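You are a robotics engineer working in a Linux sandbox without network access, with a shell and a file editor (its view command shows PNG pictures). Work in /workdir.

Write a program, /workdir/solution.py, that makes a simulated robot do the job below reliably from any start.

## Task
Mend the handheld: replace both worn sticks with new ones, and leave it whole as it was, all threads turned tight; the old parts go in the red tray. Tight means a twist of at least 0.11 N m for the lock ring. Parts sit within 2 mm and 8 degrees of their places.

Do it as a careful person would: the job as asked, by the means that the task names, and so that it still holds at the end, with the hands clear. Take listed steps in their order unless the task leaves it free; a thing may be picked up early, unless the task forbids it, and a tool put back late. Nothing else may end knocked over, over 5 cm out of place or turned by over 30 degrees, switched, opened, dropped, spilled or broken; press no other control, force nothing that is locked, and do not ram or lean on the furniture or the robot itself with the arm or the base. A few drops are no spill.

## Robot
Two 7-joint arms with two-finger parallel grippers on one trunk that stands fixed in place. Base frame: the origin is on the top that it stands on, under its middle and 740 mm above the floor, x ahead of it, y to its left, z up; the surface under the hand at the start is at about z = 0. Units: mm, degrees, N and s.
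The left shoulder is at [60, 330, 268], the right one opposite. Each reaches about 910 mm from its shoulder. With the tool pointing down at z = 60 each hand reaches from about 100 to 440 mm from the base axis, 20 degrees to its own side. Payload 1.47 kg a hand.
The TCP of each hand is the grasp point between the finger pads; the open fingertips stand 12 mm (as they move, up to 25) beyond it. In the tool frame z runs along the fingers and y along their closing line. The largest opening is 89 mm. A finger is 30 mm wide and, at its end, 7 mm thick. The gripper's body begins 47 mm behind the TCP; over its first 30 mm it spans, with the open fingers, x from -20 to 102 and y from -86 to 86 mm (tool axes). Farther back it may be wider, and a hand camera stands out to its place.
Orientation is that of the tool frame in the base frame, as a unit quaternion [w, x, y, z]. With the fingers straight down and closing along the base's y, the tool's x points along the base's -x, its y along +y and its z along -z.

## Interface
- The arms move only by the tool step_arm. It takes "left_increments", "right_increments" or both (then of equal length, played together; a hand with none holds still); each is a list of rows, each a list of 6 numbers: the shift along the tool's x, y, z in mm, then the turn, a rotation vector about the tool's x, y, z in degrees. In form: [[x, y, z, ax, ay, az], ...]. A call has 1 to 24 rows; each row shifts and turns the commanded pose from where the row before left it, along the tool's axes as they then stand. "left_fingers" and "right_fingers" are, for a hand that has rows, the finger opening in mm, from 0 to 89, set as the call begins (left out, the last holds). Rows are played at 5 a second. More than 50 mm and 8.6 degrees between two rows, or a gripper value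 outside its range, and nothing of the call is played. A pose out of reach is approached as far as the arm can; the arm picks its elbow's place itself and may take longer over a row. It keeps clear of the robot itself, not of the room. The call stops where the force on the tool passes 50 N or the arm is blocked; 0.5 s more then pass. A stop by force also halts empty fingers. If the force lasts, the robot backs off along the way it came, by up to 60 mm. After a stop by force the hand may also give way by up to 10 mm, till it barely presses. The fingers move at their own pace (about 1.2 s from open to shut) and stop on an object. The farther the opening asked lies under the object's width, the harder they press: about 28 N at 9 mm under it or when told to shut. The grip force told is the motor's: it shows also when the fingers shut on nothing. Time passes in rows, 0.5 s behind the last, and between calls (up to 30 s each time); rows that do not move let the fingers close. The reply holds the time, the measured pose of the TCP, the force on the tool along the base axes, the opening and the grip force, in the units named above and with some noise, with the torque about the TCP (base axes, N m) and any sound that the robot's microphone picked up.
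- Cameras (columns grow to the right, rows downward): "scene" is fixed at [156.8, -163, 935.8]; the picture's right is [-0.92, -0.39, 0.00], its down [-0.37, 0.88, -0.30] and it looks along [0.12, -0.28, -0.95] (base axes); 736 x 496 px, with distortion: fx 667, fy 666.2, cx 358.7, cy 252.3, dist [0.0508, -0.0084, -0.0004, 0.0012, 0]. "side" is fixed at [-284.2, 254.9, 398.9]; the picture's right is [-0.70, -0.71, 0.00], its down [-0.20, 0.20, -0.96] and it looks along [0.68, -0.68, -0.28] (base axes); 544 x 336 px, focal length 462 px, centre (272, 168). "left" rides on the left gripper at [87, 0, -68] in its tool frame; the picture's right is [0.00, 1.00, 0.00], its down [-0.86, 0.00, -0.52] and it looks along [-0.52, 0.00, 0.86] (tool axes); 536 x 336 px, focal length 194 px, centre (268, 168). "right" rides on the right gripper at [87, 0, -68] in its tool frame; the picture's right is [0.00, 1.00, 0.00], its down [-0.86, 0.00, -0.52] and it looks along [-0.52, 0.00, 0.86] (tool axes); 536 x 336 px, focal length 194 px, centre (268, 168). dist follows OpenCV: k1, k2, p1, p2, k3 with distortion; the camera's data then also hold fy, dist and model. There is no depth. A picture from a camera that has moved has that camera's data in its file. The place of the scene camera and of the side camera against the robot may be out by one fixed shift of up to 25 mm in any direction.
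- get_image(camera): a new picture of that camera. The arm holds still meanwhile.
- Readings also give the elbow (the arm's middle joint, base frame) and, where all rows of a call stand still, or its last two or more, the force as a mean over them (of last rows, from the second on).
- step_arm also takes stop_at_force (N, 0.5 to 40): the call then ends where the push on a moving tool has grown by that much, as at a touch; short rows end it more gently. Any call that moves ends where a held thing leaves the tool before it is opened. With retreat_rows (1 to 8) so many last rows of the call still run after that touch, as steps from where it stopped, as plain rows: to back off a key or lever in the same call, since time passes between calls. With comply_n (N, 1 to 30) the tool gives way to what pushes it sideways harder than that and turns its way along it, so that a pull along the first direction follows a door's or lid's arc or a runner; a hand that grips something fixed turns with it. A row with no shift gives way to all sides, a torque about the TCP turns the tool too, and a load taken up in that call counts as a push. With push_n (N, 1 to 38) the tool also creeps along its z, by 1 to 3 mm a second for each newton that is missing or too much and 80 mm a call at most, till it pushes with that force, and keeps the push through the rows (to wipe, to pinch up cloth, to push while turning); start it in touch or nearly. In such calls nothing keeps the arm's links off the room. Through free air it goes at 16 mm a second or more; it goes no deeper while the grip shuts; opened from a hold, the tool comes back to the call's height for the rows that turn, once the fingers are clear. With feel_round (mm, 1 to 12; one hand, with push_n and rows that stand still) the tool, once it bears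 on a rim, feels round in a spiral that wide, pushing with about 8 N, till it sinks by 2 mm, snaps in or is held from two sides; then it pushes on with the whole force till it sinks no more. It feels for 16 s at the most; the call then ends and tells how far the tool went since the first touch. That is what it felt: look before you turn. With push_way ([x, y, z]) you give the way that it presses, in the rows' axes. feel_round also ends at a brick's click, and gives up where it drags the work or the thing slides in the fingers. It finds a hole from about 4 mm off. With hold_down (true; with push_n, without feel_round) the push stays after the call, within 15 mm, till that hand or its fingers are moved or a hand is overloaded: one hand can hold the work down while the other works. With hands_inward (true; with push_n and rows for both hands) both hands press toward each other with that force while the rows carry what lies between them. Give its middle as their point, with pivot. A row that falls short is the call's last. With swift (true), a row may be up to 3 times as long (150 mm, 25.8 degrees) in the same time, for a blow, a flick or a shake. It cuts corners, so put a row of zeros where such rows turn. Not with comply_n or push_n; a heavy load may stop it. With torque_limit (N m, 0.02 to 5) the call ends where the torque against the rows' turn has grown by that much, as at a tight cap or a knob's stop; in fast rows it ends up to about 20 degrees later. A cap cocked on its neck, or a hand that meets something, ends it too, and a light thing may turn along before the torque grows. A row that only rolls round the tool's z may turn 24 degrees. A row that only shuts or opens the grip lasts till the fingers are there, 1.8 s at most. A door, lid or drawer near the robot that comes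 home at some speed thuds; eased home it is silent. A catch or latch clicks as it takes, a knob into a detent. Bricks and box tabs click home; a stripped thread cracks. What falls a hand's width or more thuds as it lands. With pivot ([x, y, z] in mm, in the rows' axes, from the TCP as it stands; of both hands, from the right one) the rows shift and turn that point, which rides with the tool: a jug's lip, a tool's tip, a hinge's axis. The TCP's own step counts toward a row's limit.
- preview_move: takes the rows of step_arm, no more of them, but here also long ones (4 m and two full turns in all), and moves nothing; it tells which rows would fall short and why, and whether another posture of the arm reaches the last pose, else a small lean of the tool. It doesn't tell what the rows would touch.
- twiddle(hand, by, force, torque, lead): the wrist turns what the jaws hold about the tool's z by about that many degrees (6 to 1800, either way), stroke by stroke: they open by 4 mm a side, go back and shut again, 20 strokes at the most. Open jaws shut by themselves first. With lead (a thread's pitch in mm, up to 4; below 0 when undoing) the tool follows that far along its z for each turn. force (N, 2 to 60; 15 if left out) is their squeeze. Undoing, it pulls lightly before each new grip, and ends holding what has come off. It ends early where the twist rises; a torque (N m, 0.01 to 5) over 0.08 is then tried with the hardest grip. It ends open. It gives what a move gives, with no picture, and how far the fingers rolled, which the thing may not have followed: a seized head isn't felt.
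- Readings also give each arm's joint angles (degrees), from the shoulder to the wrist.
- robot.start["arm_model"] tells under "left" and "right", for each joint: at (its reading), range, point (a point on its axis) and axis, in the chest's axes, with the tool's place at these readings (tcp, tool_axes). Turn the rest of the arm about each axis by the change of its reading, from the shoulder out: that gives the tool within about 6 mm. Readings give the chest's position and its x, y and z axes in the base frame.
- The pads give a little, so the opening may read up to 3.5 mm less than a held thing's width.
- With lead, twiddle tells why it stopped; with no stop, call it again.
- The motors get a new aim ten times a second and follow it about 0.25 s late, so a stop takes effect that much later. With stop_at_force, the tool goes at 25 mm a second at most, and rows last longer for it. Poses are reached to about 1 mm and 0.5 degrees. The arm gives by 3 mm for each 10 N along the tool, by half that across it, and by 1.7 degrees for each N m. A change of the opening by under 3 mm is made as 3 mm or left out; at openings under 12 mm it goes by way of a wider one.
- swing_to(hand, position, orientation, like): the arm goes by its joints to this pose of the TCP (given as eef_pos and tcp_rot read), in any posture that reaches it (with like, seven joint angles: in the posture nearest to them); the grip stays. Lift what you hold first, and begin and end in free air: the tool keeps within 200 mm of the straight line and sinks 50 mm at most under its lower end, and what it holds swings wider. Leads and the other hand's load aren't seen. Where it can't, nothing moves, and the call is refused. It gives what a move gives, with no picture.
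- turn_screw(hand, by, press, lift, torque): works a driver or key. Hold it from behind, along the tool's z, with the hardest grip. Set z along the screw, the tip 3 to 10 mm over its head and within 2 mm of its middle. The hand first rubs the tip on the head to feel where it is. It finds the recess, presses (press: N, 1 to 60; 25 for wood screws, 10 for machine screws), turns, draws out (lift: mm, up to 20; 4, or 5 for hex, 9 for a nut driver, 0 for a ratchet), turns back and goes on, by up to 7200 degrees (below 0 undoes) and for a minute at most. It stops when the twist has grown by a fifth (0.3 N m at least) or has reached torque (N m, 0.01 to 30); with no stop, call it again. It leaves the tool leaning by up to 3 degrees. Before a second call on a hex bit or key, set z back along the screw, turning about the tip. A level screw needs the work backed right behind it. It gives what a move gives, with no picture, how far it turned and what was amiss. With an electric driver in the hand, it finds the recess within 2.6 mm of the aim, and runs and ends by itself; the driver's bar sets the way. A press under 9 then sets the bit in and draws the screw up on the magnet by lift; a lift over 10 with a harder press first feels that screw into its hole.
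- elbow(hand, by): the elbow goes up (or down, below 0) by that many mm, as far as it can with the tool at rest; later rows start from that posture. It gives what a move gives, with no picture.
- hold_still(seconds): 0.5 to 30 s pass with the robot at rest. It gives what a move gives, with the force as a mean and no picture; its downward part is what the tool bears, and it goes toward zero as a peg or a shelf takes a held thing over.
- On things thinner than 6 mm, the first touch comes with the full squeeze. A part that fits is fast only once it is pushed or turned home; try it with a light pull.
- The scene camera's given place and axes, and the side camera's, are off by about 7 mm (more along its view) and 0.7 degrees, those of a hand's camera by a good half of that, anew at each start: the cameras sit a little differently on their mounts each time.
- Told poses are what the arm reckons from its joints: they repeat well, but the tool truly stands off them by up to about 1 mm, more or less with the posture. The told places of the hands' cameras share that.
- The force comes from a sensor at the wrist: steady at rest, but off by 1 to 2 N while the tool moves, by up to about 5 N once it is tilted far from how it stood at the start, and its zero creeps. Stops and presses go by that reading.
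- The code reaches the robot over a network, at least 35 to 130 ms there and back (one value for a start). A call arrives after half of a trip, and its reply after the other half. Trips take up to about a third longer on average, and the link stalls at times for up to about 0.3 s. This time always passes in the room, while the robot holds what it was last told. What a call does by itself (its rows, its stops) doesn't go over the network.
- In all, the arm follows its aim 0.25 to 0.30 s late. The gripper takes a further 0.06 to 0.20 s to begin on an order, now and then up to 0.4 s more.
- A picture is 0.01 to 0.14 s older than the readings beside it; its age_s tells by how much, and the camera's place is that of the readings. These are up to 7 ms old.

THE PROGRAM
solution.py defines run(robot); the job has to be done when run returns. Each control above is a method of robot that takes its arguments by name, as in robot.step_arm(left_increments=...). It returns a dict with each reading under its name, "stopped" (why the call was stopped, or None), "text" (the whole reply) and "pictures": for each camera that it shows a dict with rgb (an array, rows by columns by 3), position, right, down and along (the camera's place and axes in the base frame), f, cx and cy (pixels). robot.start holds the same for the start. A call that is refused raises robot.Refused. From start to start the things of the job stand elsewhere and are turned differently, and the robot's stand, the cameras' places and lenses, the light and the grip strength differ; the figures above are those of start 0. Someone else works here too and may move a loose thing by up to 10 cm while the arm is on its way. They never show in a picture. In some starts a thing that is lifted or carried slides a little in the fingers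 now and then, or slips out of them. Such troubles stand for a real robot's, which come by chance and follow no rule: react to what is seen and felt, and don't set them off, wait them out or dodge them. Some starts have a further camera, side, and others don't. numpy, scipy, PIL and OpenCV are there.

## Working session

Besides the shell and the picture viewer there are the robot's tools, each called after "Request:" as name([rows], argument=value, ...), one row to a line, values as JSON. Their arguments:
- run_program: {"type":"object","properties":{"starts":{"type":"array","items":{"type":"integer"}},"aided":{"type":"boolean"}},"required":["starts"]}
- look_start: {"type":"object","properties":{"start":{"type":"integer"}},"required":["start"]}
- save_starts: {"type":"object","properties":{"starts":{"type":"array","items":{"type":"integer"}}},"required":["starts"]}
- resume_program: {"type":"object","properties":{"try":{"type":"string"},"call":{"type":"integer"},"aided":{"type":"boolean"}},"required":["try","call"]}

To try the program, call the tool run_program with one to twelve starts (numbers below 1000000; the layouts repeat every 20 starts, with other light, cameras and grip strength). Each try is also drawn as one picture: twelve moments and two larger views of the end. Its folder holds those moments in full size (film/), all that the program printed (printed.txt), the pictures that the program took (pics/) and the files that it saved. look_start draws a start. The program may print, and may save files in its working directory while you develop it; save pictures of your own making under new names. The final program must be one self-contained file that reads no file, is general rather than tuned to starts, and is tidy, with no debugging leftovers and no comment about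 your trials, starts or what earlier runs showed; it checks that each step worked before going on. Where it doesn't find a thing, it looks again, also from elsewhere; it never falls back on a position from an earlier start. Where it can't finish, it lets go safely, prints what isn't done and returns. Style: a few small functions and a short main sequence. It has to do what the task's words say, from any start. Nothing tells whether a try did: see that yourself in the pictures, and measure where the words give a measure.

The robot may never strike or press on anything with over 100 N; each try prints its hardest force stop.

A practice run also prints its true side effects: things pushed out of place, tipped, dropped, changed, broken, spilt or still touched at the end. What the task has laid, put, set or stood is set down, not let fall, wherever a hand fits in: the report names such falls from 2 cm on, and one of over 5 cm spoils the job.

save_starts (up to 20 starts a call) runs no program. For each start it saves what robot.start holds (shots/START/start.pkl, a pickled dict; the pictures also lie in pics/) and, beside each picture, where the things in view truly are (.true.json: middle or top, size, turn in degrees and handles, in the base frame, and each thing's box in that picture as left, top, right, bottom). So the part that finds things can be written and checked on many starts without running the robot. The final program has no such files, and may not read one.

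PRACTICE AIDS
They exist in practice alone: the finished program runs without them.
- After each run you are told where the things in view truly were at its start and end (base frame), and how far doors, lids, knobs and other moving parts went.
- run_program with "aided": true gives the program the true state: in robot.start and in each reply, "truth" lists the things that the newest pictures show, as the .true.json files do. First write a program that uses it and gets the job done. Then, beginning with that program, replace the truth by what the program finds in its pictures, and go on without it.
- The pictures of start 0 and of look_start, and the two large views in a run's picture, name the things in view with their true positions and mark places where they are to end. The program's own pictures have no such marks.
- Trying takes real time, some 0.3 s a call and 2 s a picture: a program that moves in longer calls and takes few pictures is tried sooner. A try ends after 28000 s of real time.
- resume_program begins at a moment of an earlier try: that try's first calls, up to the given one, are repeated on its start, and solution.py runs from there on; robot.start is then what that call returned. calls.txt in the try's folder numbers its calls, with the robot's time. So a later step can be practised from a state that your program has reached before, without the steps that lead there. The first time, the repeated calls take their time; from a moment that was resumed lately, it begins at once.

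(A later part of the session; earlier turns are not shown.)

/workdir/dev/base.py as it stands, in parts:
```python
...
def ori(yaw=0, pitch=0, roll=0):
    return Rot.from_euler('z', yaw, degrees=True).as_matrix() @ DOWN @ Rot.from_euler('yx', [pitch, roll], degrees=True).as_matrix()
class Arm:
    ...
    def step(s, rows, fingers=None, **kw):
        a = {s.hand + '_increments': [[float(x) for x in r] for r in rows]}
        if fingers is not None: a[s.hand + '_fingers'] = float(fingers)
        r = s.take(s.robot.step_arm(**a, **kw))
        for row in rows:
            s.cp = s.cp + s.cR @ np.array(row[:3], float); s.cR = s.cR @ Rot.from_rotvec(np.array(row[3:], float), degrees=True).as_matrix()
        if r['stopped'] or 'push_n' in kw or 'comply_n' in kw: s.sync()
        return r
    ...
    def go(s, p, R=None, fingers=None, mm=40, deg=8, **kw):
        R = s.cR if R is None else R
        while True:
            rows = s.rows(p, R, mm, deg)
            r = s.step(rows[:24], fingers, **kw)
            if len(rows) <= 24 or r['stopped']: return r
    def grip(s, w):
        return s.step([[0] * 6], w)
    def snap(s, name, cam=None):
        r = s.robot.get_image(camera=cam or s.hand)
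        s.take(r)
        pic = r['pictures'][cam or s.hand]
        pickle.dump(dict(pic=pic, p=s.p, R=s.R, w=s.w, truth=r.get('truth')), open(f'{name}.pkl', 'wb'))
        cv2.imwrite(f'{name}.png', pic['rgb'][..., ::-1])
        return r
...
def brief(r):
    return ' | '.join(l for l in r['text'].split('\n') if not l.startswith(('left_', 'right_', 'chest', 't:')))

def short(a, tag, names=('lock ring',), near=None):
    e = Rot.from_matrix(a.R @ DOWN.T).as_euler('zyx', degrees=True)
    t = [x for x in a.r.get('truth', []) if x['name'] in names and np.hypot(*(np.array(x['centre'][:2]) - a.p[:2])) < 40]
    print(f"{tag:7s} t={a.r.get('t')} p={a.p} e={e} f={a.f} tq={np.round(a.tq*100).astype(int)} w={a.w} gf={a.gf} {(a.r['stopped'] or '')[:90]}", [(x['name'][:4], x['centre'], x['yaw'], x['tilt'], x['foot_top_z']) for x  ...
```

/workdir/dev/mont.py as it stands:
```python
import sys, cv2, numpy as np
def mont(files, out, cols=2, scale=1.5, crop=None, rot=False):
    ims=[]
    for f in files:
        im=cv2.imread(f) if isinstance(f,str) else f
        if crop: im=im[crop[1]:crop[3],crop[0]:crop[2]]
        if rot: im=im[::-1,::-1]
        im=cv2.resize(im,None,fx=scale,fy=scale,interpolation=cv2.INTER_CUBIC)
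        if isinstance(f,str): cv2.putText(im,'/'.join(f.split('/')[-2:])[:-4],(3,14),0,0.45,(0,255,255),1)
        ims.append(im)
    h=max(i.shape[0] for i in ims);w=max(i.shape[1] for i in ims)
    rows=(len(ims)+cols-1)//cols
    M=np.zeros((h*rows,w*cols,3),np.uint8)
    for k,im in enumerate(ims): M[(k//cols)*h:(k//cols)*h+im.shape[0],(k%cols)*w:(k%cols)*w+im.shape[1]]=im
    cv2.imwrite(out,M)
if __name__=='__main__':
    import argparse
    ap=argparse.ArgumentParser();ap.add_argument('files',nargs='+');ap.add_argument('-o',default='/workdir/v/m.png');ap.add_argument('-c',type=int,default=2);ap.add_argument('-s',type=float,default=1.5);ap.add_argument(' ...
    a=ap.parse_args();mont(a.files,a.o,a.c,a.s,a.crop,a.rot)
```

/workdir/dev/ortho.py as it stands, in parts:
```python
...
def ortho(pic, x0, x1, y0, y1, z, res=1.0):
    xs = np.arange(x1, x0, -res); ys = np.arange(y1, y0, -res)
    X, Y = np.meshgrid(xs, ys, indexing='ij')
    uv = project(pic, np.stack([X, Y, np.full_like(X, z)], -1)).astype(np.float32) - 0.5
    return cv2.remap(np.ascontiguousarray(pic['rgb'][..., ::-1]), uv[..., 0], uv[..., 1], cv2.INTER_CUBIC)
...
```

```bash
cd /workdir; head -8 runs/014_start11/printed.txt | cut -c1-220; R=runs/014_start11; python3 dev/mont.py $R/held.png $R/parked.png $R/worn_hi.png $R/worn_lo.png $R/worn_out.png $R/socket1.png $R/socket2.png $R/socket3.png -c 2 -s 1.5 -o v/a.png;  python3 dev/mont.py $R/worn_hi.png $R/worn_out.png $R/socket1.png $R/socket2.png $R/socket3.png $R/worn_shut.png -c 2 -s 4 --crop 168 70 368 210 -o v/b.png
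```

```text
start   t=122.5 p=[ 191.7 -388.8   91.4] e=[-155.04   -0.14   -0.09] f=[ 0.1 -0.4 -0.3] tq=[ 6  2 -1] w=43.5 gf=24.8  [('lock', [191.0, -389.0, 68.0], -88.0, 0, [62.0, 73.0])]
above   t=127.0 p=[ 290.3 -300.5   40.4] e=[-120.15    0.08   -0.31] f=[ 0.2 -0.1 -0.3] tq=[ 3  3 -1] w=42.8 gf=25.1  [('lock', [290.0, -301.0, 16.0], -47.0, 0, [11.0, 22.0])]
down    t=128.7 p=[ 290.8 -300.7   29.4] e=[-120.15    0.08   -0.31] f=[-0.1 -0.3  0.5] tq=[2 2 0] w=42.8 gf=24.6 stopped in row 6 (right hand): the force on the tool changed by as much as was asked; the  [('lock', [290.
open    t=129.9 p=[ 290.7 -300.7   29.3] e=[-120.15    0.08   -0.31] f=[0.  0.  0.3] tq=[1 1 0] w=56.0 gf=0.0  [('lock', [290.0, -301.0, 6.0], -47.0, 0, [0.0, 11.0])]
worn    t=None p=[ 190.9 -388.7   65.7] e=[-179.66   -0.11    0.  ] f=[ 0.5 -0.1 -0.2] tq=[ 1  6 -1] w=40.0 gf=0.1  [('worn', [189.0, -389.0, 32.0], -90.0, 0, [14.0, 51.0])]
shut    t=135.8 p=[ 190.9 -388.5   65.9] e=[-179.66   -0.23    0.  ] f=[ 0.2  0.1 -0.1] tq=[7 4 0] w=18.0 gf=25.0  [('worn', [189.0, -390.0, 32.0], -90.0, 0, [14.0, 51.0])]
pull    t=136.7 p=[ 191.2 -389.2   66.8] e=[-179.66   -0.23    0.12] f=[ 0.1  1.  -0.9] tq=[8 6 1] w=18.0 gf=24.9  [('worn', [190.0, -390.0, 33.0], -90.0, 0, [15.0, 52.0])]
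pull    t=137.6 p=[ 191.  -389.1   68.9] e=[-179.66   -0.23    0.  ] f=[ 0.   0.8 -0.4] tq=[2 5 0] w=18.0 gf=24.8  [('worn', [190.0, -390.0, 35.0], -90.0, 0, [17.0, 54.0])]
```

View /workdir/v/a.png

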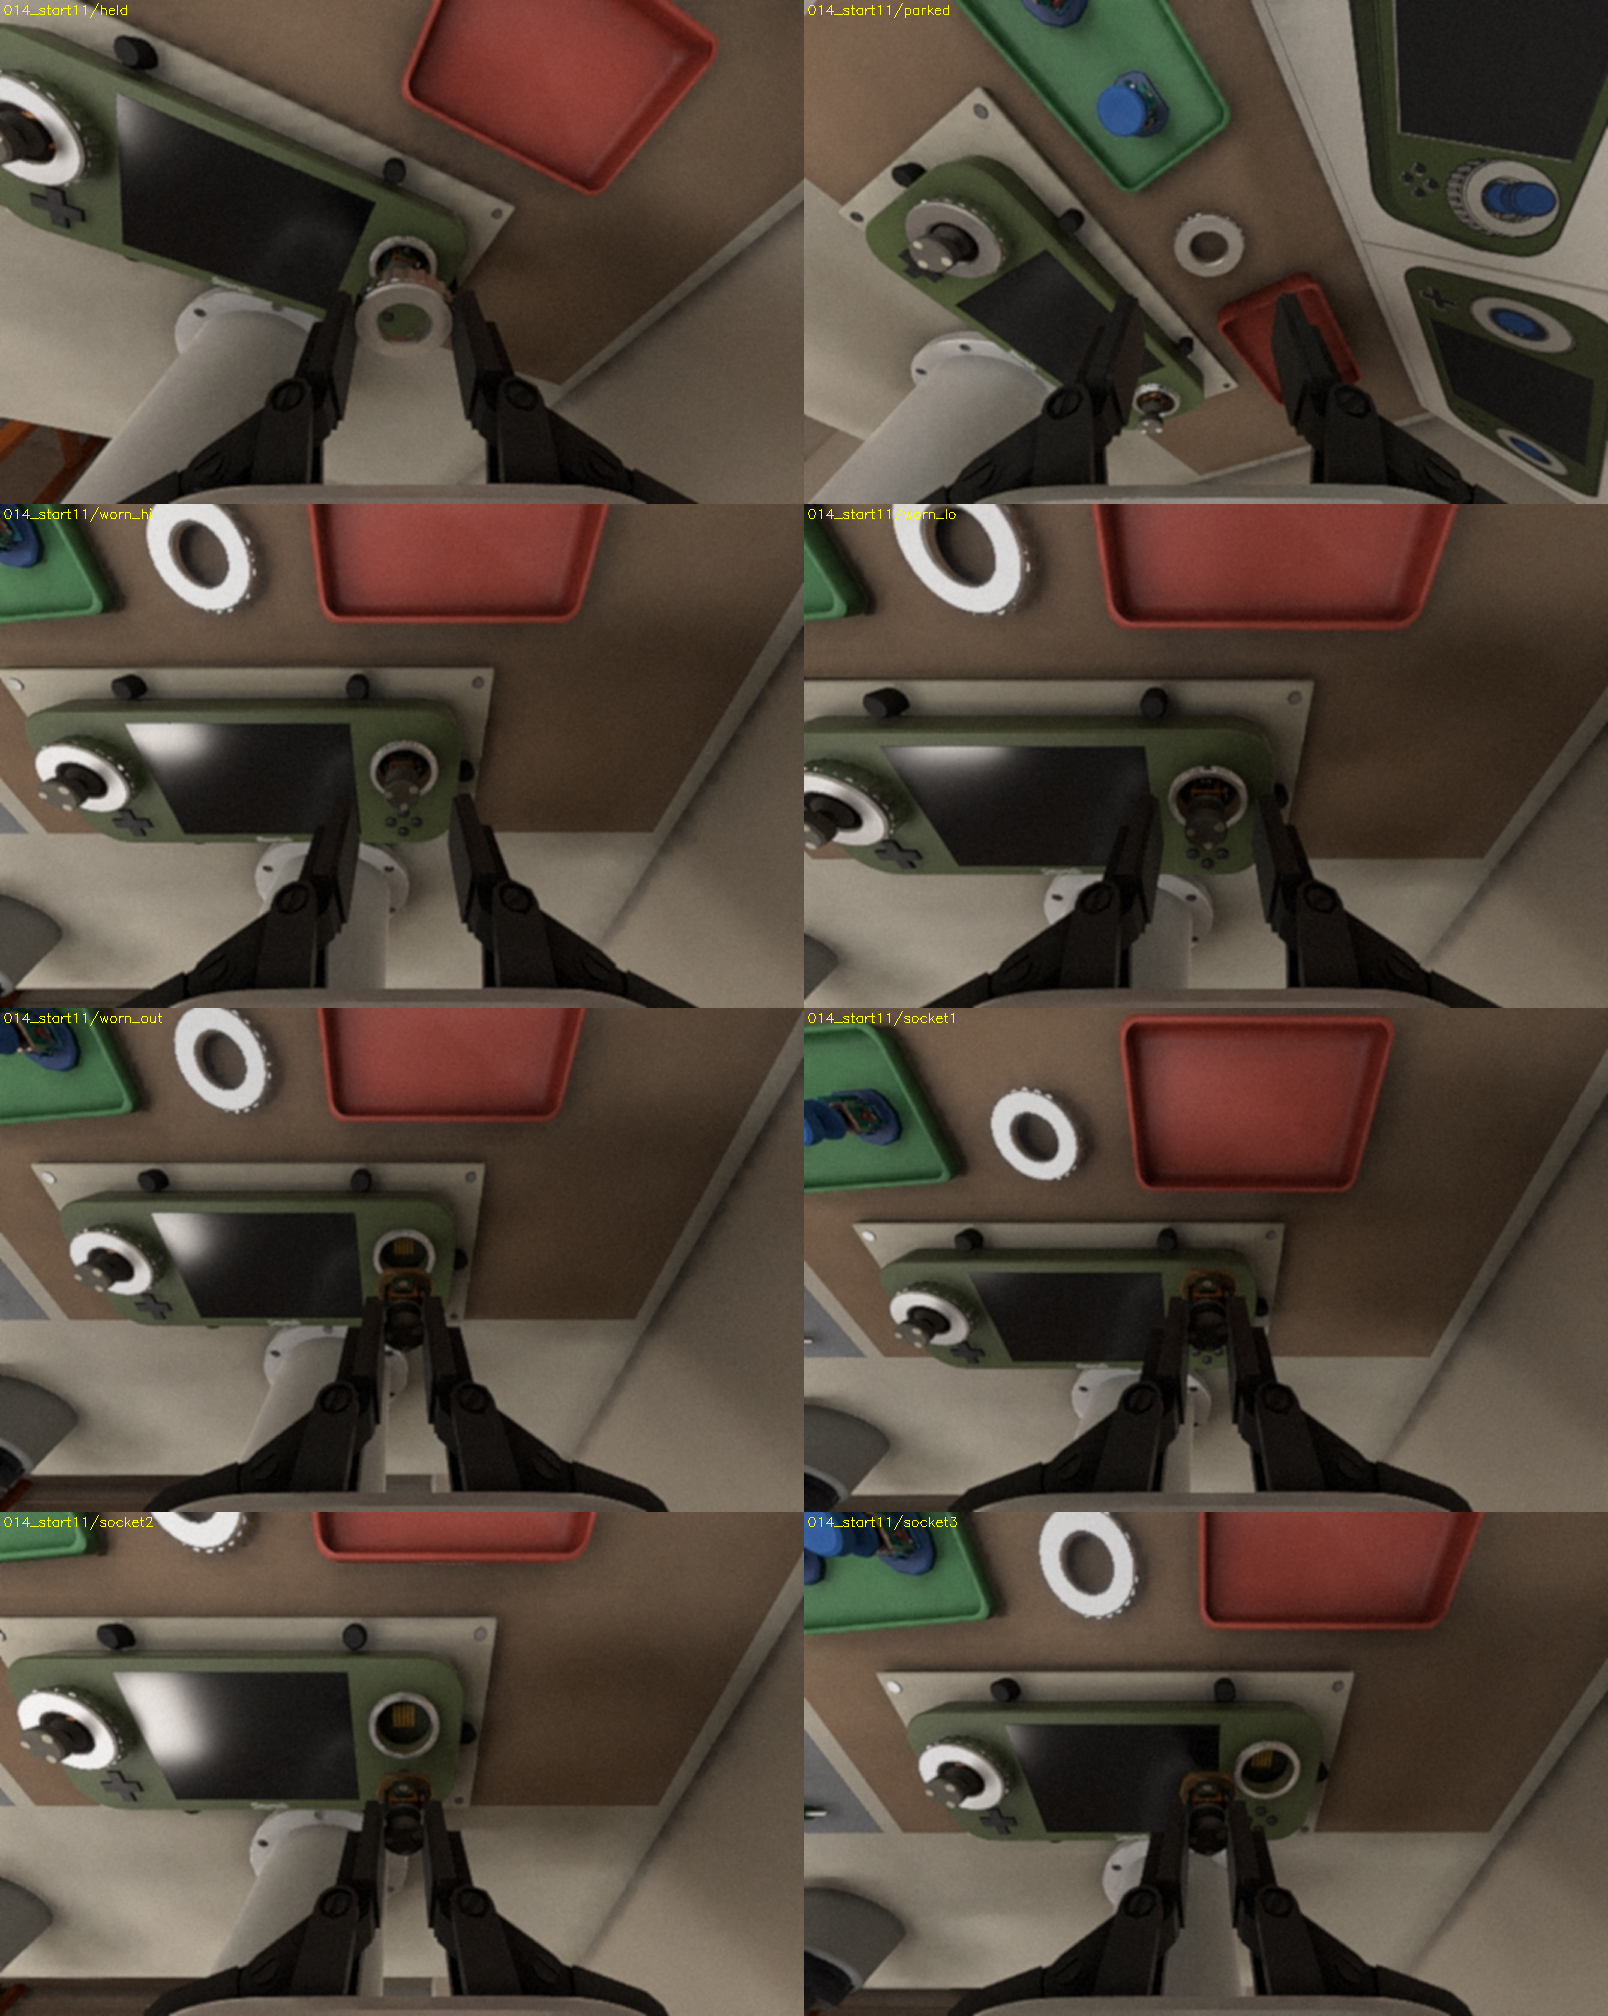

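View /workdir/v/b.png

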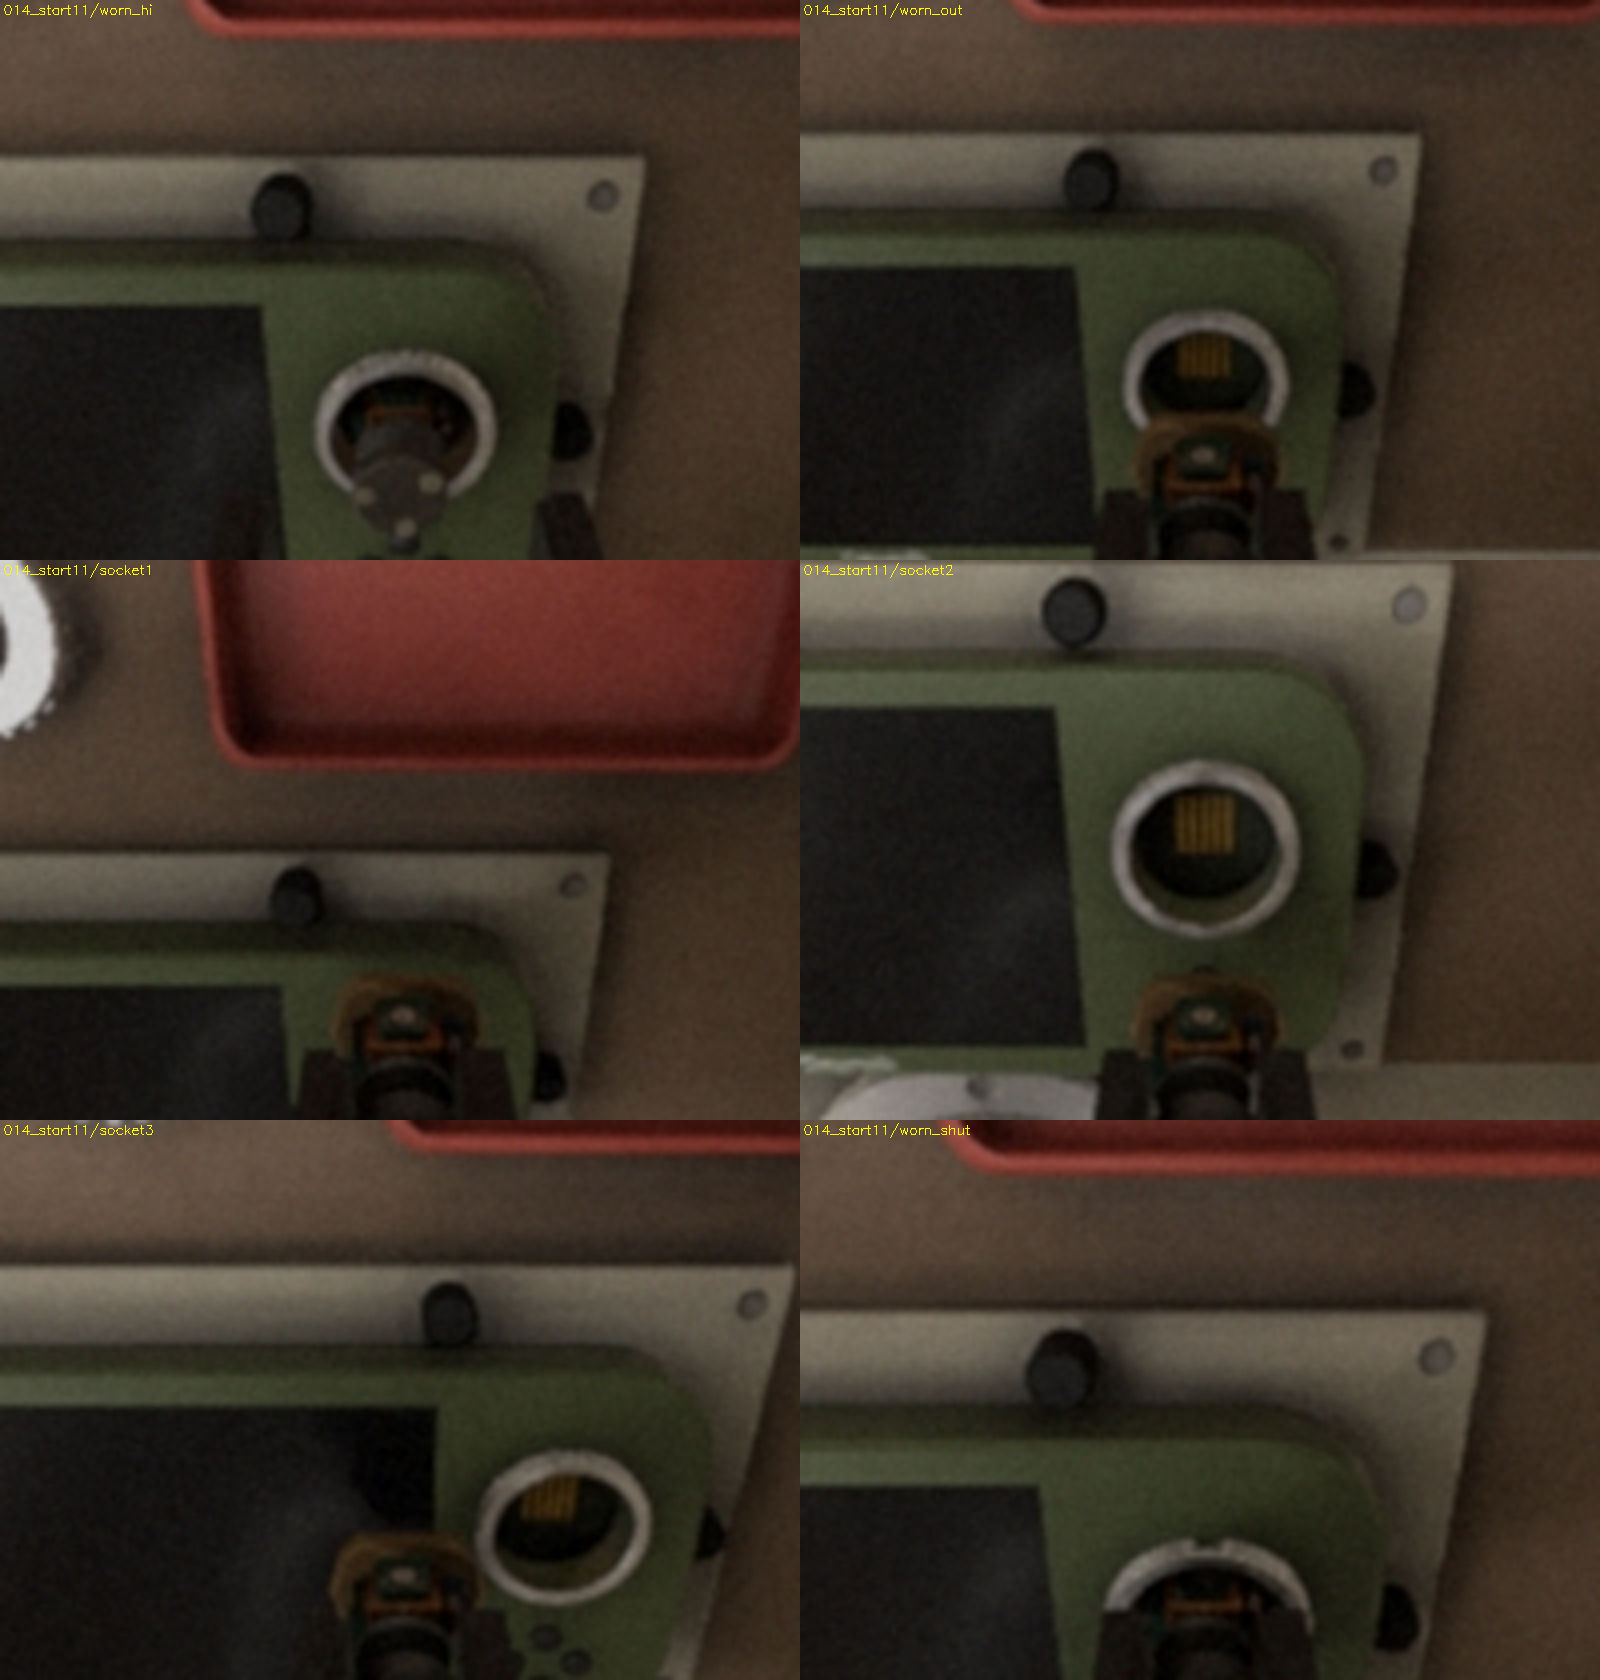

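```bash
cd /workdir; cat > dev/t1.py <<'E'
import sys; sys.path.insert(0,'dev')
import pickle, numpy as np, cv2
from ortho import *
from mont import mont
ims=[]
for n in ['new_hi','new_lo','new_top','new_y90','new_ym90']:
    d=pickle.load(open(f'runs/002_start1/{n}.pkl','rb')); pic=d['pic']
    t=[x for x in d['truth'] if x['name']=='new stick']
    print(n,d['p'],pic['position'],[(x['centre'],x['yaw']) for x in t])
    for x in t:
        c=x['centre']
        ims.append(ortho(pic,c[0]-35,c[0]+35,c[1]-35,c[1]+35,7,0.18))
mont(ims,'v/a.png',4,1)
E
python3 dev/t1.py; cat dev/mont.py | head -20
```

```text
new_hi [ 331.9 -100.3  109.6] [ 245.4 -100.1  177.5] [([347.0, -33.0, 22.0], -90.0), ([346.0, -87.0, 22.0], -90.0)]
new_lo [334.3 -99.1 103.1] [ 248.1 -100.1  170.4] [([347.0, -33.0, 22.0], -90.0), ([346.0, -87.0, 22.0], -90.0)]
new_top [334.  -98.6 102.7] [247.8 -99.6 170. ] [([347.0, -33.0, 22.0], -90.0), ([346.0, -87.0, 22.0], -90.0)]
new_y90 [334.  -98.6 102.7] [247.8 -99.6 170. ] [([347.0, -33.0, 22.0], -90.0), ([346.0, -87.0, 22.0], -90.0)]
new_ym90 [334.  -98.6 102.7] [247.8 -99.6 170. ] [([347.0, -33.0, 22.0], -90.0), ([346.0, -87.0, 22.0], -90.0)]
import sys, cv2, numpy as np
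def mont(files, out, cols=2, scale=1.5, crop=None, rot=False):
    ims=[]
    for f in files:
        im=cv2.imread(f) if isinstance(f,str) else f
        if crop: im=im[crop[1]:crop[3],crop[0]:crop[2]]
        if rot: im=im[::-1,::-1]
        im=cv2.resize(im,None,fx=scale,fy=scale,interpolation=cv2.INTER_CUBIC)
        if isinstance(f,str): cv2.putText(im,'/'.join(f.split('/')[-2:])[:-4],(3,14),0,0.45,(0,255,255),1)
        ims.append(im)
    h=max(i.shape[0] for i in ims);w=max(i.shape[1] for i in ims)
    rows=(len(ims)+cols-1)//cols
    M=np.zeros((h*rows,w*cols,3),np.uint8)
    for k,im in enumerate(ims): M[(k//cols)*h:(k//cols)*h+im.shape[0],(k%cols)*w:(k%cols)*w+im.shape[1]]=im
    cv2.imwrite(out,M)
if __name__=='__main__':
    import argparse
    ap=argparse.ArgumentParser();ap.add_argument('files',nargs='+');ap.add_argument('-o',default='/workdir/v/m.png');ap.add_argument('-c',type=int,default=2);ap.add_argument('-s',type=float,default=1.5);ap.add_argument('--crop',type=int,nargs=4);ap.add_argument('--rot',action='store_true')
    a=ap.parse_args();mont(a.files,a.o,a.c,a.s,a.crop,a.rot)
```

View /workdir/v/a.png

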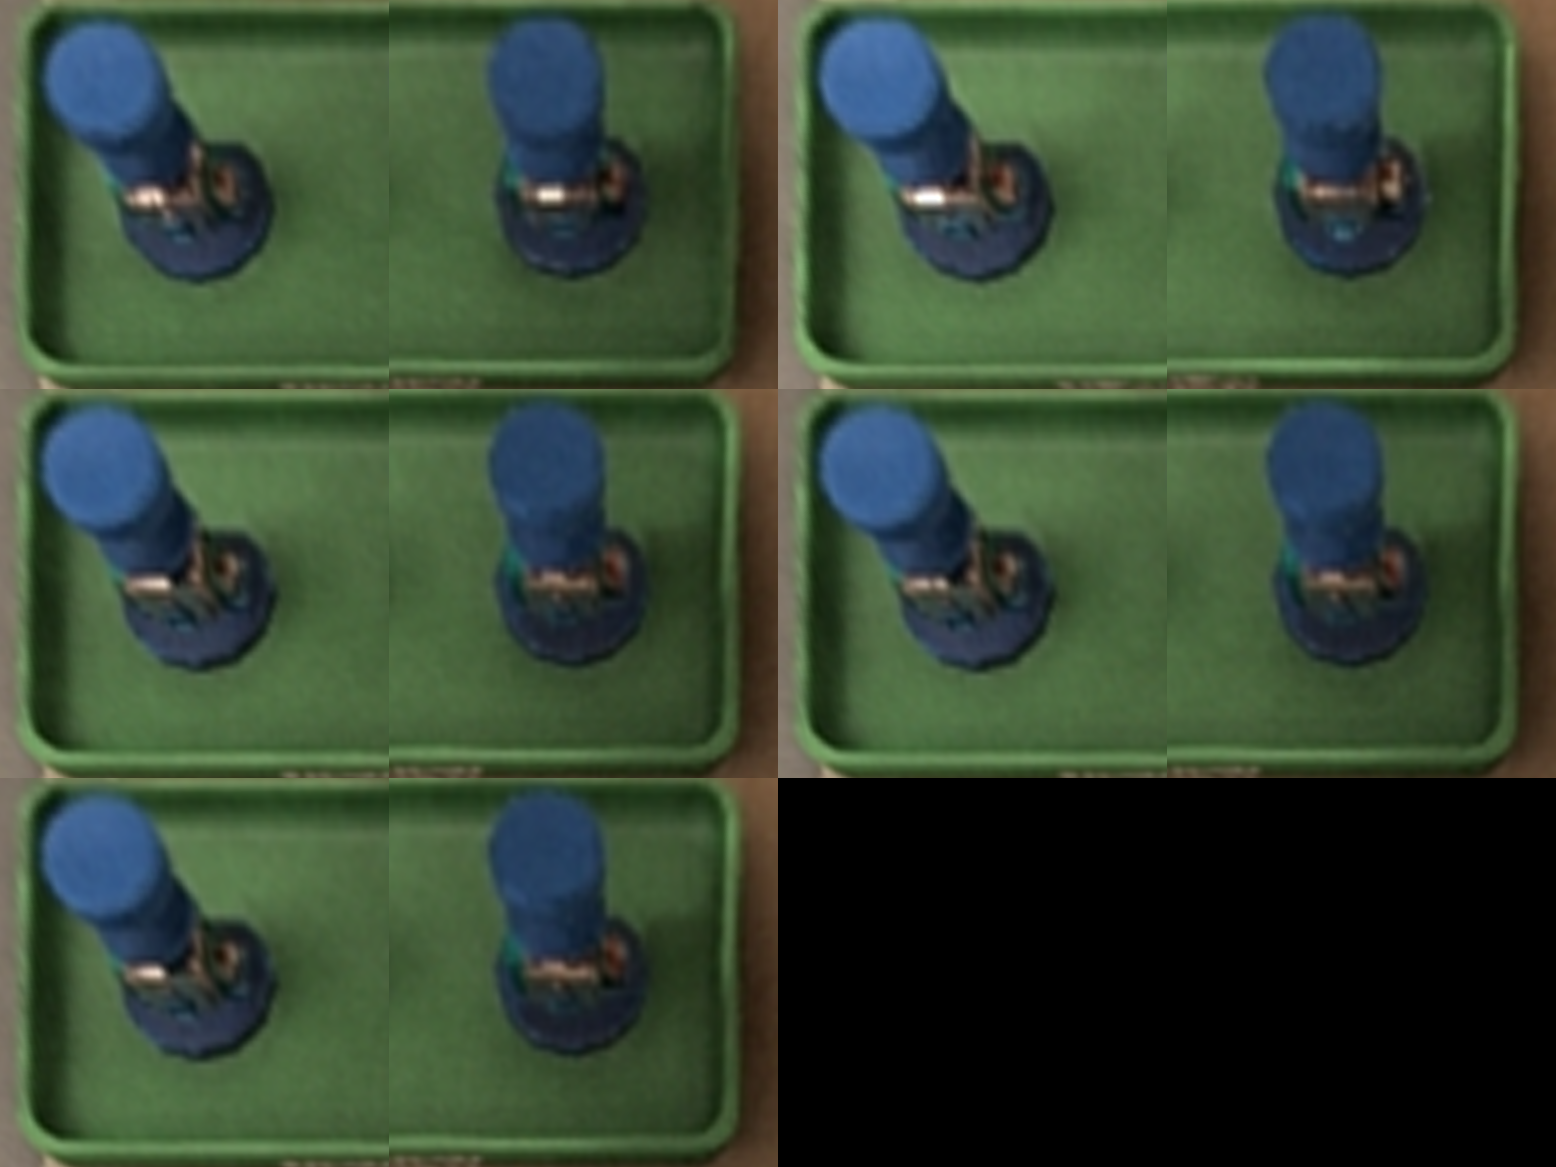

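```bash
cd /workdir; tail -3 runs/014_start11/calls.txt; cat > dev/e11.py <<'E'
def run(robot):
    a = Arm(robot); W = ['worn stick']; short(a, 'start', W)
    for dx, dy, dyaw in [(0,0,0),(0,0,5),(0,0,10),(0,0,-10),(0,0,20),(1.5,0,0),(-1.5,0,0),(0,1.5,0),(0,-1.5,0),(0,3,0),(3,0,0)]:
        a.go([191.5 + dx, -389 + dy, 94], ori(-180 + dyaw))
        a.go([191.5 + dx, -389 + dy, 60], mm=2, stop_at_force=4); short(a, f'{dx},{dy},{dyaw}', W)
        a.go([a.p[0], a.p[1], 94], mm=10)
    short(a, 'end', W)
    a.go([300, -410, 94]); a.go([300, -410, 50], mm=3, stop_at_force=3); short(a, 'tray', W)
    a.grip(35); a.go([300, -410, 100]); short(a, 'left', W)
    a.snap('tray')
    a.go([192, -389, 100], fingers=60)
    a.go([150, -389, 80]); a.snap('s1')
    a.go([192, -389, 70], ori(-270)); a.snap('s2')
    a.go([192, -389, 70], ori(-180))
E
cat dev/base.py dev/plan.py dev/e11.py > solution.py
```

```text
110 148.8 s get_image
111 149.8 s step_arm
112 149.9 s get_image
```

Request:
resume_program(try="014_start11", call=111, aided=true)

```text
start 11: the program ran to its end; ended at 218 s after 44 calls; force stops 0; side effects: none; picture: runs/015_start11/film.png
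truly, at the start (base frame, mm): new stick middle [295.0, -164.0, 22.0], turned -86.0 degrees; new stick middle [299.0, -218.0, 22.0], turned -86.0 degrees; lock ring middle [192.0, -221.0, 33.0], turned -90.0 degrees; lock ring middle [192.0, -389.0, 33.0], turned -90.0 degrees; worn stick middle [190.0, -221.0, 32.0], turned -90.0 degrees; worn stick middle [190.0, -389.0, 32.0], turned -90.0 degrees; red tray top [301.0, -410.0, 4.0], turned -90.0 degrees; leaflet middle [464.0, -340.0, 133.0], turned -88.0 degrees; wiring chart middle [536.0, 135.0, 133.0], turned -90.0 degrees; drift logger middle [388.0, 52.0, 33.0], turned -90.0 degrees; stick jig middle [388.0, 218.0, 45.0], turned -90.0 degrees; blue plug middle [270.0, -55.0, 6.0], turned -180.0 degrees; red plug middle [227.0, -55.0, 6.0], turned -180.0 degrees; green tray middle [299.0, -191.0, 6.0], turned -86.0 degrees; red tray middle [301.0, -410.0, 9.0], turned -90.0 degrees; yellow plug middle [184.0, -55.0, 6.0], turned -180.0 degrees
truly, at the end (base frame, mm): new stick middle [295.0, -164.0, 22.0], turned -86.0 degrees; new stick middle [299.0, -218.0, 22.0], turned -86.0 degrees; lock ring middle [192.0, -221.0, 33.0], turned -90.0 degrees; lock ring middle [290.0, -301.0, 6.0], turned -53.0 degrees; worn stick middle [190.0, -221.0, 32.0], turned -90.0 degrees; red tray top [301.0, -410.0, 4.0], turned -90.0 degrees; handheld middle [180.0, -305.0, 20.0], turned -90.0 degrees; red tray middle [301.0, -410.0, 9.0], turned -90.0 degrees; green tray middle [299.0, -191.0, 6.0], turned -86.0 degrees; leaflet middle [464.0, -340.0, 133.0], turned -88.0 degrees; stick jig middle [388.0, 218.0, 45.0], turned -90.0 degrees; yellow plug middle [184.0, -55.0, 6.0], turned -180.0 degrees; green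 plug middle [141.0, -55.0, 6.0], turned -180.0 degrees; red plug middle [227.0, -55.0, 6.0], turned -180.0 degrees; blue plug middle [270.0, -55.0, 6.0], turned -180.0 degrees; wiring chart middle [536.0, 135.0, 133.0], turned -90.0 degrees
.0, -389.0, 37.0], -100.0, 1, [19.0, 56.0])]
0,0,20  t=177.7 p=[ 191.2 -389.6   70.9] e=[-159.85    0.02    0.11] f=[-0.2 -0.2  0.5] tq=[4 0 0] w=18.0 gf=25.1 stopped in row 14 (right hand): the force on the tool changed by as much as was asked; the [('worn', [190.0, -391.0, 38.0], -70.0, 1, [20.0, 57.0])]
1.5,0,0 t=182.4 p=[ 192.7 -388.9   82.4] e=[-179.77   -0.11    0.  ] f=[ 0.4 -0.2 -0.2] tq=[ 3  6 -1] w=18.0 gf=25.1 stopped in row 8 (right hand): the force on the tool changed by as much as was asked; the  [('worn', [191.0, -390.0, 50.0], -90.0, 1, [31.0, 69.0])]
-1.5,0,0 t=187.8 p=[ 190.9 -388.9   69.5] e=[179.66  -0.11  -0.  ] f=[ 0.8 -0.1 -0.5] tq=[6 3 0] w=18.0 gf=25.0 stopped in row 15 (right hand): the force on the tool changed by as much as was asked; the [('worn', [189.0, -390.0, 37.0], -90.0, 1, [18.0, 56.0])]
0,1.5,0 t=193.8 p=[ 191.  -387.6   65.1] e=[-179.77   -0.23    0.  ] f=[ 1.  -0.6  0.3] tq=[-3  1 -1] w=18.0 gf=25.1 stopped in row 17 (right hand): the force on the tool changed by as much as was asked; the [('worn', [189.0, -388.0, 33.0], -90.0, 1, [14.0, 51.0])]
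0,-1.5,0 t=197.9 p=[ 191.3 -390.7   83.2] e=[-179.77    0.46   -0.12] f=[0.  0.1 0.6] tq=[ 1 -1  0] w=18.0 gf=24.6 stopped in row 7 (right hand): the force on the tool changed by as much as was asked; the  [('worn', [189.0, -392.0, 50.0], -90.0, 1, [32.0, 69.0])]
0,3,0   t=201.9 p=[ 191.4 -385.9   82.6] e=[179.77  -0.11  -0.11] f=[ 0.4 -0.7 -0.2] tq=[-2  2 -1] w=18.0 gf=24.8 stopped in row 8 (right hand): the force on the tool changed by as much as was asked; the  [('worn', [189.0, -387.0, 50.0], -90.0, 1, [31.0, 69.0])]
3,0,0   t=205.9 p=[ 194.7 -389.2   82.7] e=[179.77  -0.11  -0.  ] f=[ 0.4 -0.2  0.5] tq=[2 7 0] w=18.0 gf=24.7 stopped in row 7 (right hand): the force on the tool changed by as much as was asked; the  [('worn', [193.0, -390.0, 50.0], -90.0, 1, [32.0, 69.0])]
end     t=206.9 p=[ 194.6 -388.5   93.8] e=[-179.89    0.12    0.46] f=[ 0.3 -0.3 -0.5] tq=[ 7  5 -1] w=18.0 gf=24.2  [('worn', [192.0, -389.0, 61.0], -90.0, 1, [42.0, 80.0])]
tray    t=211.8 p=[ 299.8 -409.7   55.1] e=[-179.89    0.12    0.46] f=[ 0.  -0.6  0.6] tq=[ 2  3 -1] w=18.0 gf=24.3 stopped in row 15 (right hand): the force on the tool changed by as much as was asked; the [('worn', [298.0, -410.0, 23.0], -90.0, 1, [4.0, 41.0])]
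left    t=214.0 p=[ 299.4 -409.8   99.9] e=[-179.89    0.      0.34] f=[ 0.  -0.2 -0.6] tq=[3 1 0] w=34.5 gf=0.0  [('worn', [298.0, -410.0, 22.0], -89.0, 0, [4.0, 41.0])]
```

```bash
cd /workdir; sed 's/stopped in row.*asked; the/STOP/' runs/015_start11/printed.txt | cut -c1-220; R=runs/015_start11; python3 dev/mont.py $R/tray.png $R/s1.png $R/s2.png -c 2 -s 4 --crop 168 60 368 260 -o v/b.png
```

```text
start   t=149.8 p=[ 191.5 -355.2   99.5] e=[-179.89   -0.23    0.  ] f=[-0.2 -0.3  0.2] tq=[3 0 0] w=18.0 gf=24.8  [('worn', [189.0, -356.0, 67.0], -90.0, 1, [48.0, 86.0])]
0,0,0   t=154.5 p=[ 191.6 -388.9   65.1] e=[-179.89   -0.23    0.  ] f=[ 0.2 -0.3  0.9] tq=[5 2 0] w=18.0 gf=24.8 STOP [('worn', [189.0, -390.0, 33.0], -90.0, 1, [14.0, 51.0])]
0,0,5   t=160.1 p=[ 191.6 -388.9   69.7] e=[-175.19    0.     -0.  ] f=[0.7 0.1 0.4] tq=[4 4 0] w=18.0 gf=25.0 STOP [('worn', [189.0, -390.0, 37.0], -85.0, 1, [19.0, 56.0])]
0,0,10  t=165.6 p=[ 191.2 -388.7   69.9] e=[-170.24    0.11   -0.01] f=[0.4 0.  0.4] tq=[6 7 0] w=18.0 gf=24.9 STOP [('worn', [189.0, -390.0, 37.0], -80.0, 1, [19.0, 56.0])]
0,0,-10 t=171.6 p=[ 191.8 -389.1   69.8] e=[170.13   0.24  -0.09] f=[0.3 0.3 0.3] tq=[-3  2 -1] w=18.0 gf=25.6 STOP [('worn', [189.0, -389.0, 37.0], -100.0, 1, [19.0, 56.0])]
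0,0,20  t=177.7 p=[ 191.2 -389.6   70.9] e=[-159.85    0.02    0.11] f=[-0.2 -0.2  0.5] tq=[4 0 0] w=18.0 gf=25.1 STOP [('worn', [190.0, -391.0, 38.0], -70.0, 1, [20.0, 57.0])]
1.5,0,0 t=182.4 p=[ 192.7 -388.9   82.4] e=[-179.77   -0.11    0.  ] f=[ 0.4 -0.2 -0.2] tq=[ 3  6 -1] w=18.0 gf=25.1 STOP  [('worn', [191.0, -390.0, 50.0], -90.0, 1, [31.0, 69.0])]
-1.5,0,0 t=187.8 p=[ 190.9 -388.9   69.5] e=[179.66  -0.11  -0.  ] f=[ 0.8 -0.1 -0.5] tq=[6 3 0] w=18.0 gf=25.0 STOP [('worn', [189.0, -390.0, 37.0], -90.0, 1, [18.0, 56.0])]
0,1.5,0 t=193.8 p=[ 191.  -387.6   65.1] e=[-179.77   -0.23    0.  ] f=[ 1.  -0.6  0.3] tq=[-3  1 -1] w=18.0 gf=25.1 STOP [('worn', [189.0, -388.0, 33.0], -90.0, 1, [14.0, 51.0])]
0,-1.5,0 t=197.9 p=[ 191.3 -390.7   83.2] e=[-179.77    0.46   -0.12] f=[0.  0.1 0.6] tq=[ 1 -1  0] w=18.0 gf=24.6 STOP  [('worn', [189.0, -392.0, 50.0], -90.0, 1, [32.0, 69.0])]
0,3,0   t=201.9 p=[ 191.4 -385.9   82.6] e=[179.77  -0.11  -0.11] f=[ 0.4 -0.7 -0.2] tq=[-2  2 -1] w=18.0 gf=24.8 STOP  [('worn', [189.0, -387.0, 50.0], -90.0, 1, [31.0, 69.0])]
3,0,0   t=205.9 p=[ 194.7 -389.2   82.7] e=[179.77  -0.11  -0.  ] f=[ 0.4 -0.2  0.5] tq=[2 7 0] w=18.0 gf=24.7 STOP  [('worn', [193.0, -390.0, 50.0], -90.0, 1, [32.0, 69.0])]
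end     t=206.9 p=[ 194.6 -388.5   93.8] e=[-179.89    0.12    0.46] f=[ 0.3 -0.3 -0.5] tq=[ 7  5 -1] w=18.0 gf=24.2  [('worn', [192.0, -389.0, 61.0], -90.0, 1, [42.0, 80.0])]
tray    t=211.8 p=[ 299.8 -409.7   55.1] e=[-179.89    0.12    0.46] f=[ 0.  -0.6  0.6] tq=[ 2  3 -1] w=18.0 gf=24.3 STOP [('worn', [298.0, -410.0, 23.0], -90.0, 1, [4.0, 41.0])]
left    t=214.0 p=[ 299.4 -409.8   99.9] e=[-179.89    0.      0.34] f=[ 0.  -0.2 -0.6] tq=[3 1 0] w=34.5 gf=0.0  [('worn', [298.0, -410.0, 22.0], -89.0, 0, [4.0, 41.0])]
```

View /workdir/v/b.png

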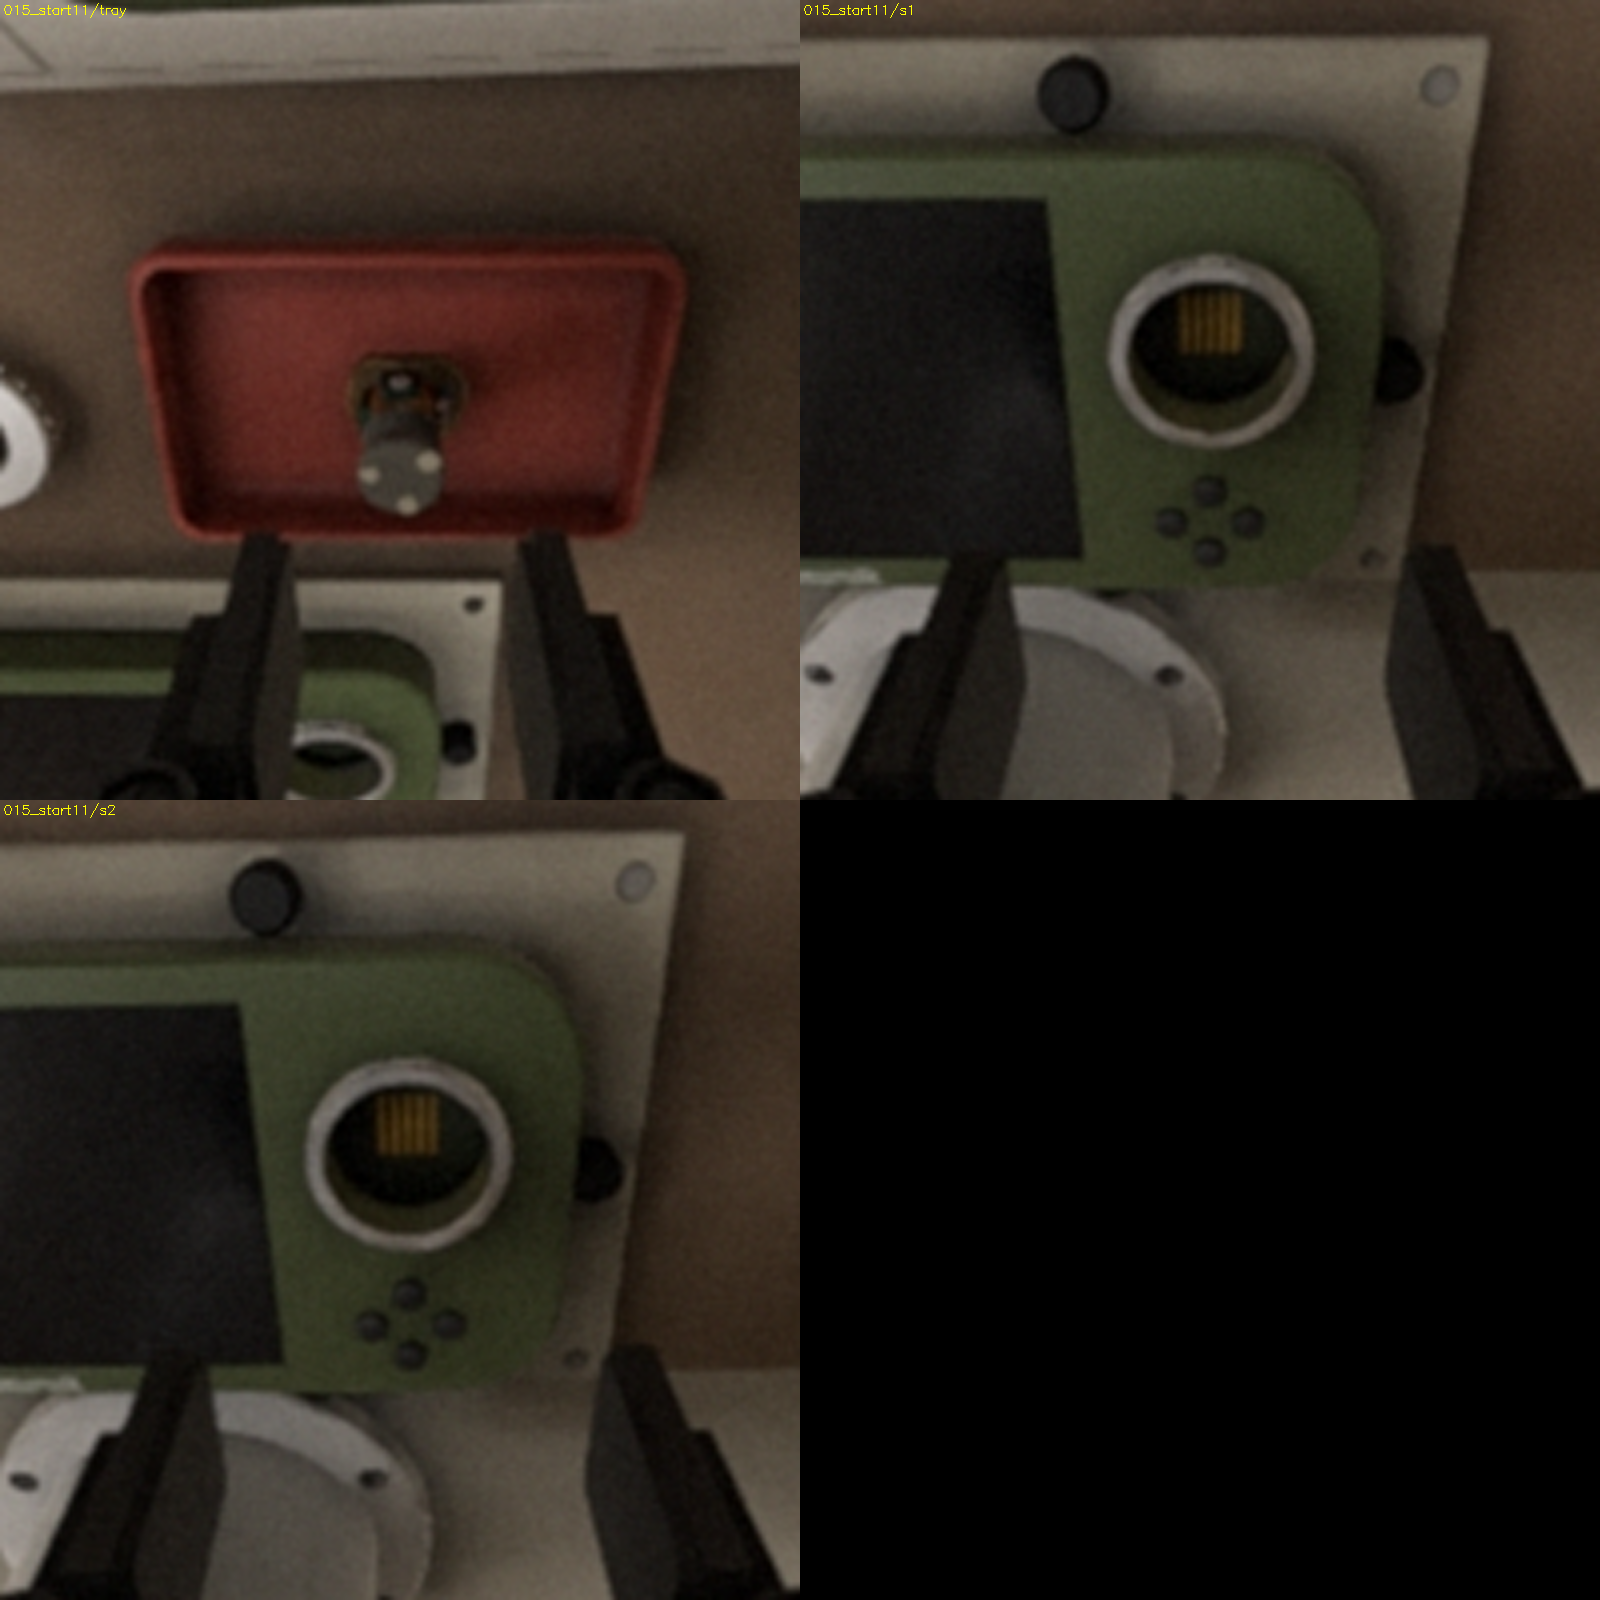

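```bash
cd /workdir; tail -9 runs/015_start11/calls.txt; python3 -c "
import pickle;print(pickle.load(open('shots/11/start.pkl','rb'))['arm_model']['right']['range'])"; cat > dev/e12.py <<'E'
def run(robot):
    a = Arm(robot); W = ['new stick']; short(a, 'start', W)
    a.go([300, -300, 110], ori(-169))
    c = np.array([299 + 2, -218 + 0.1])
    a.go([*c, 110], ori(-169 + 4), fingers=40); a.go([*c, 80]); a.snap('new_above')
    a.go([*c, 55.5], mm=8); a.grip(5); short(a, 'grip', W)
    a.go([*c, 110], mm=15); a.snap('new_held')
    a.go([192, -389, 110], ori(-169 + 8)); a.go([192, -388.5, 90]); a.snap('new_over')
    a.go([192, -388.5, 60], mm=2, stop_at_force=3); short(a, 'touch', W)
    for k in range(4):
        a.step([[0, 0, 0, 0, 0, 1]] * 4, push_n=3); short(a, 'wig', W); print(brief(a.r)[:200])
    a.grip(35); a.go([192, -389, 100]); short(a, 'left', W); a.snap('new_in')
    a.go([290, -301, 100], ori(-120), fingers=58); a.go([290, -301, 60]); a.snap('ring_above')
    a.go([290, -301, 27.5], mm=8); a.grip(30); short(a, 'ring')
    a.go([290, -301, 100], mm=20); a.go([192, -389, 100], ori(-204 + 45)); a.go([192, -389, 85]); a.snap('ring_over')
    a.go([192, -389, 50], mm=2, stop_at_force=3); short(a, 'touch'); a.snap('ring_on')
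E
cat dev/base.py dev/plan.py dev/e12.py > solution.py
```

```text
147 213.0 s step_arm
148 214.0 s step_arm
149 214.1 s get_image
150 215.4 s step_arm
151 216.5 s step_arm
152 216.6 s get_image
153 217.4 s step_arm
154 217.5 s get_image
155 218.4 s step_arm
[[-175.0, 175.0], [-116.0, 118.0], [-175.0, 175.0], [-3.0, 181.0], [-175.0, 175.0], [-95.0, 178.0], [-175.0, 175.0]]
```

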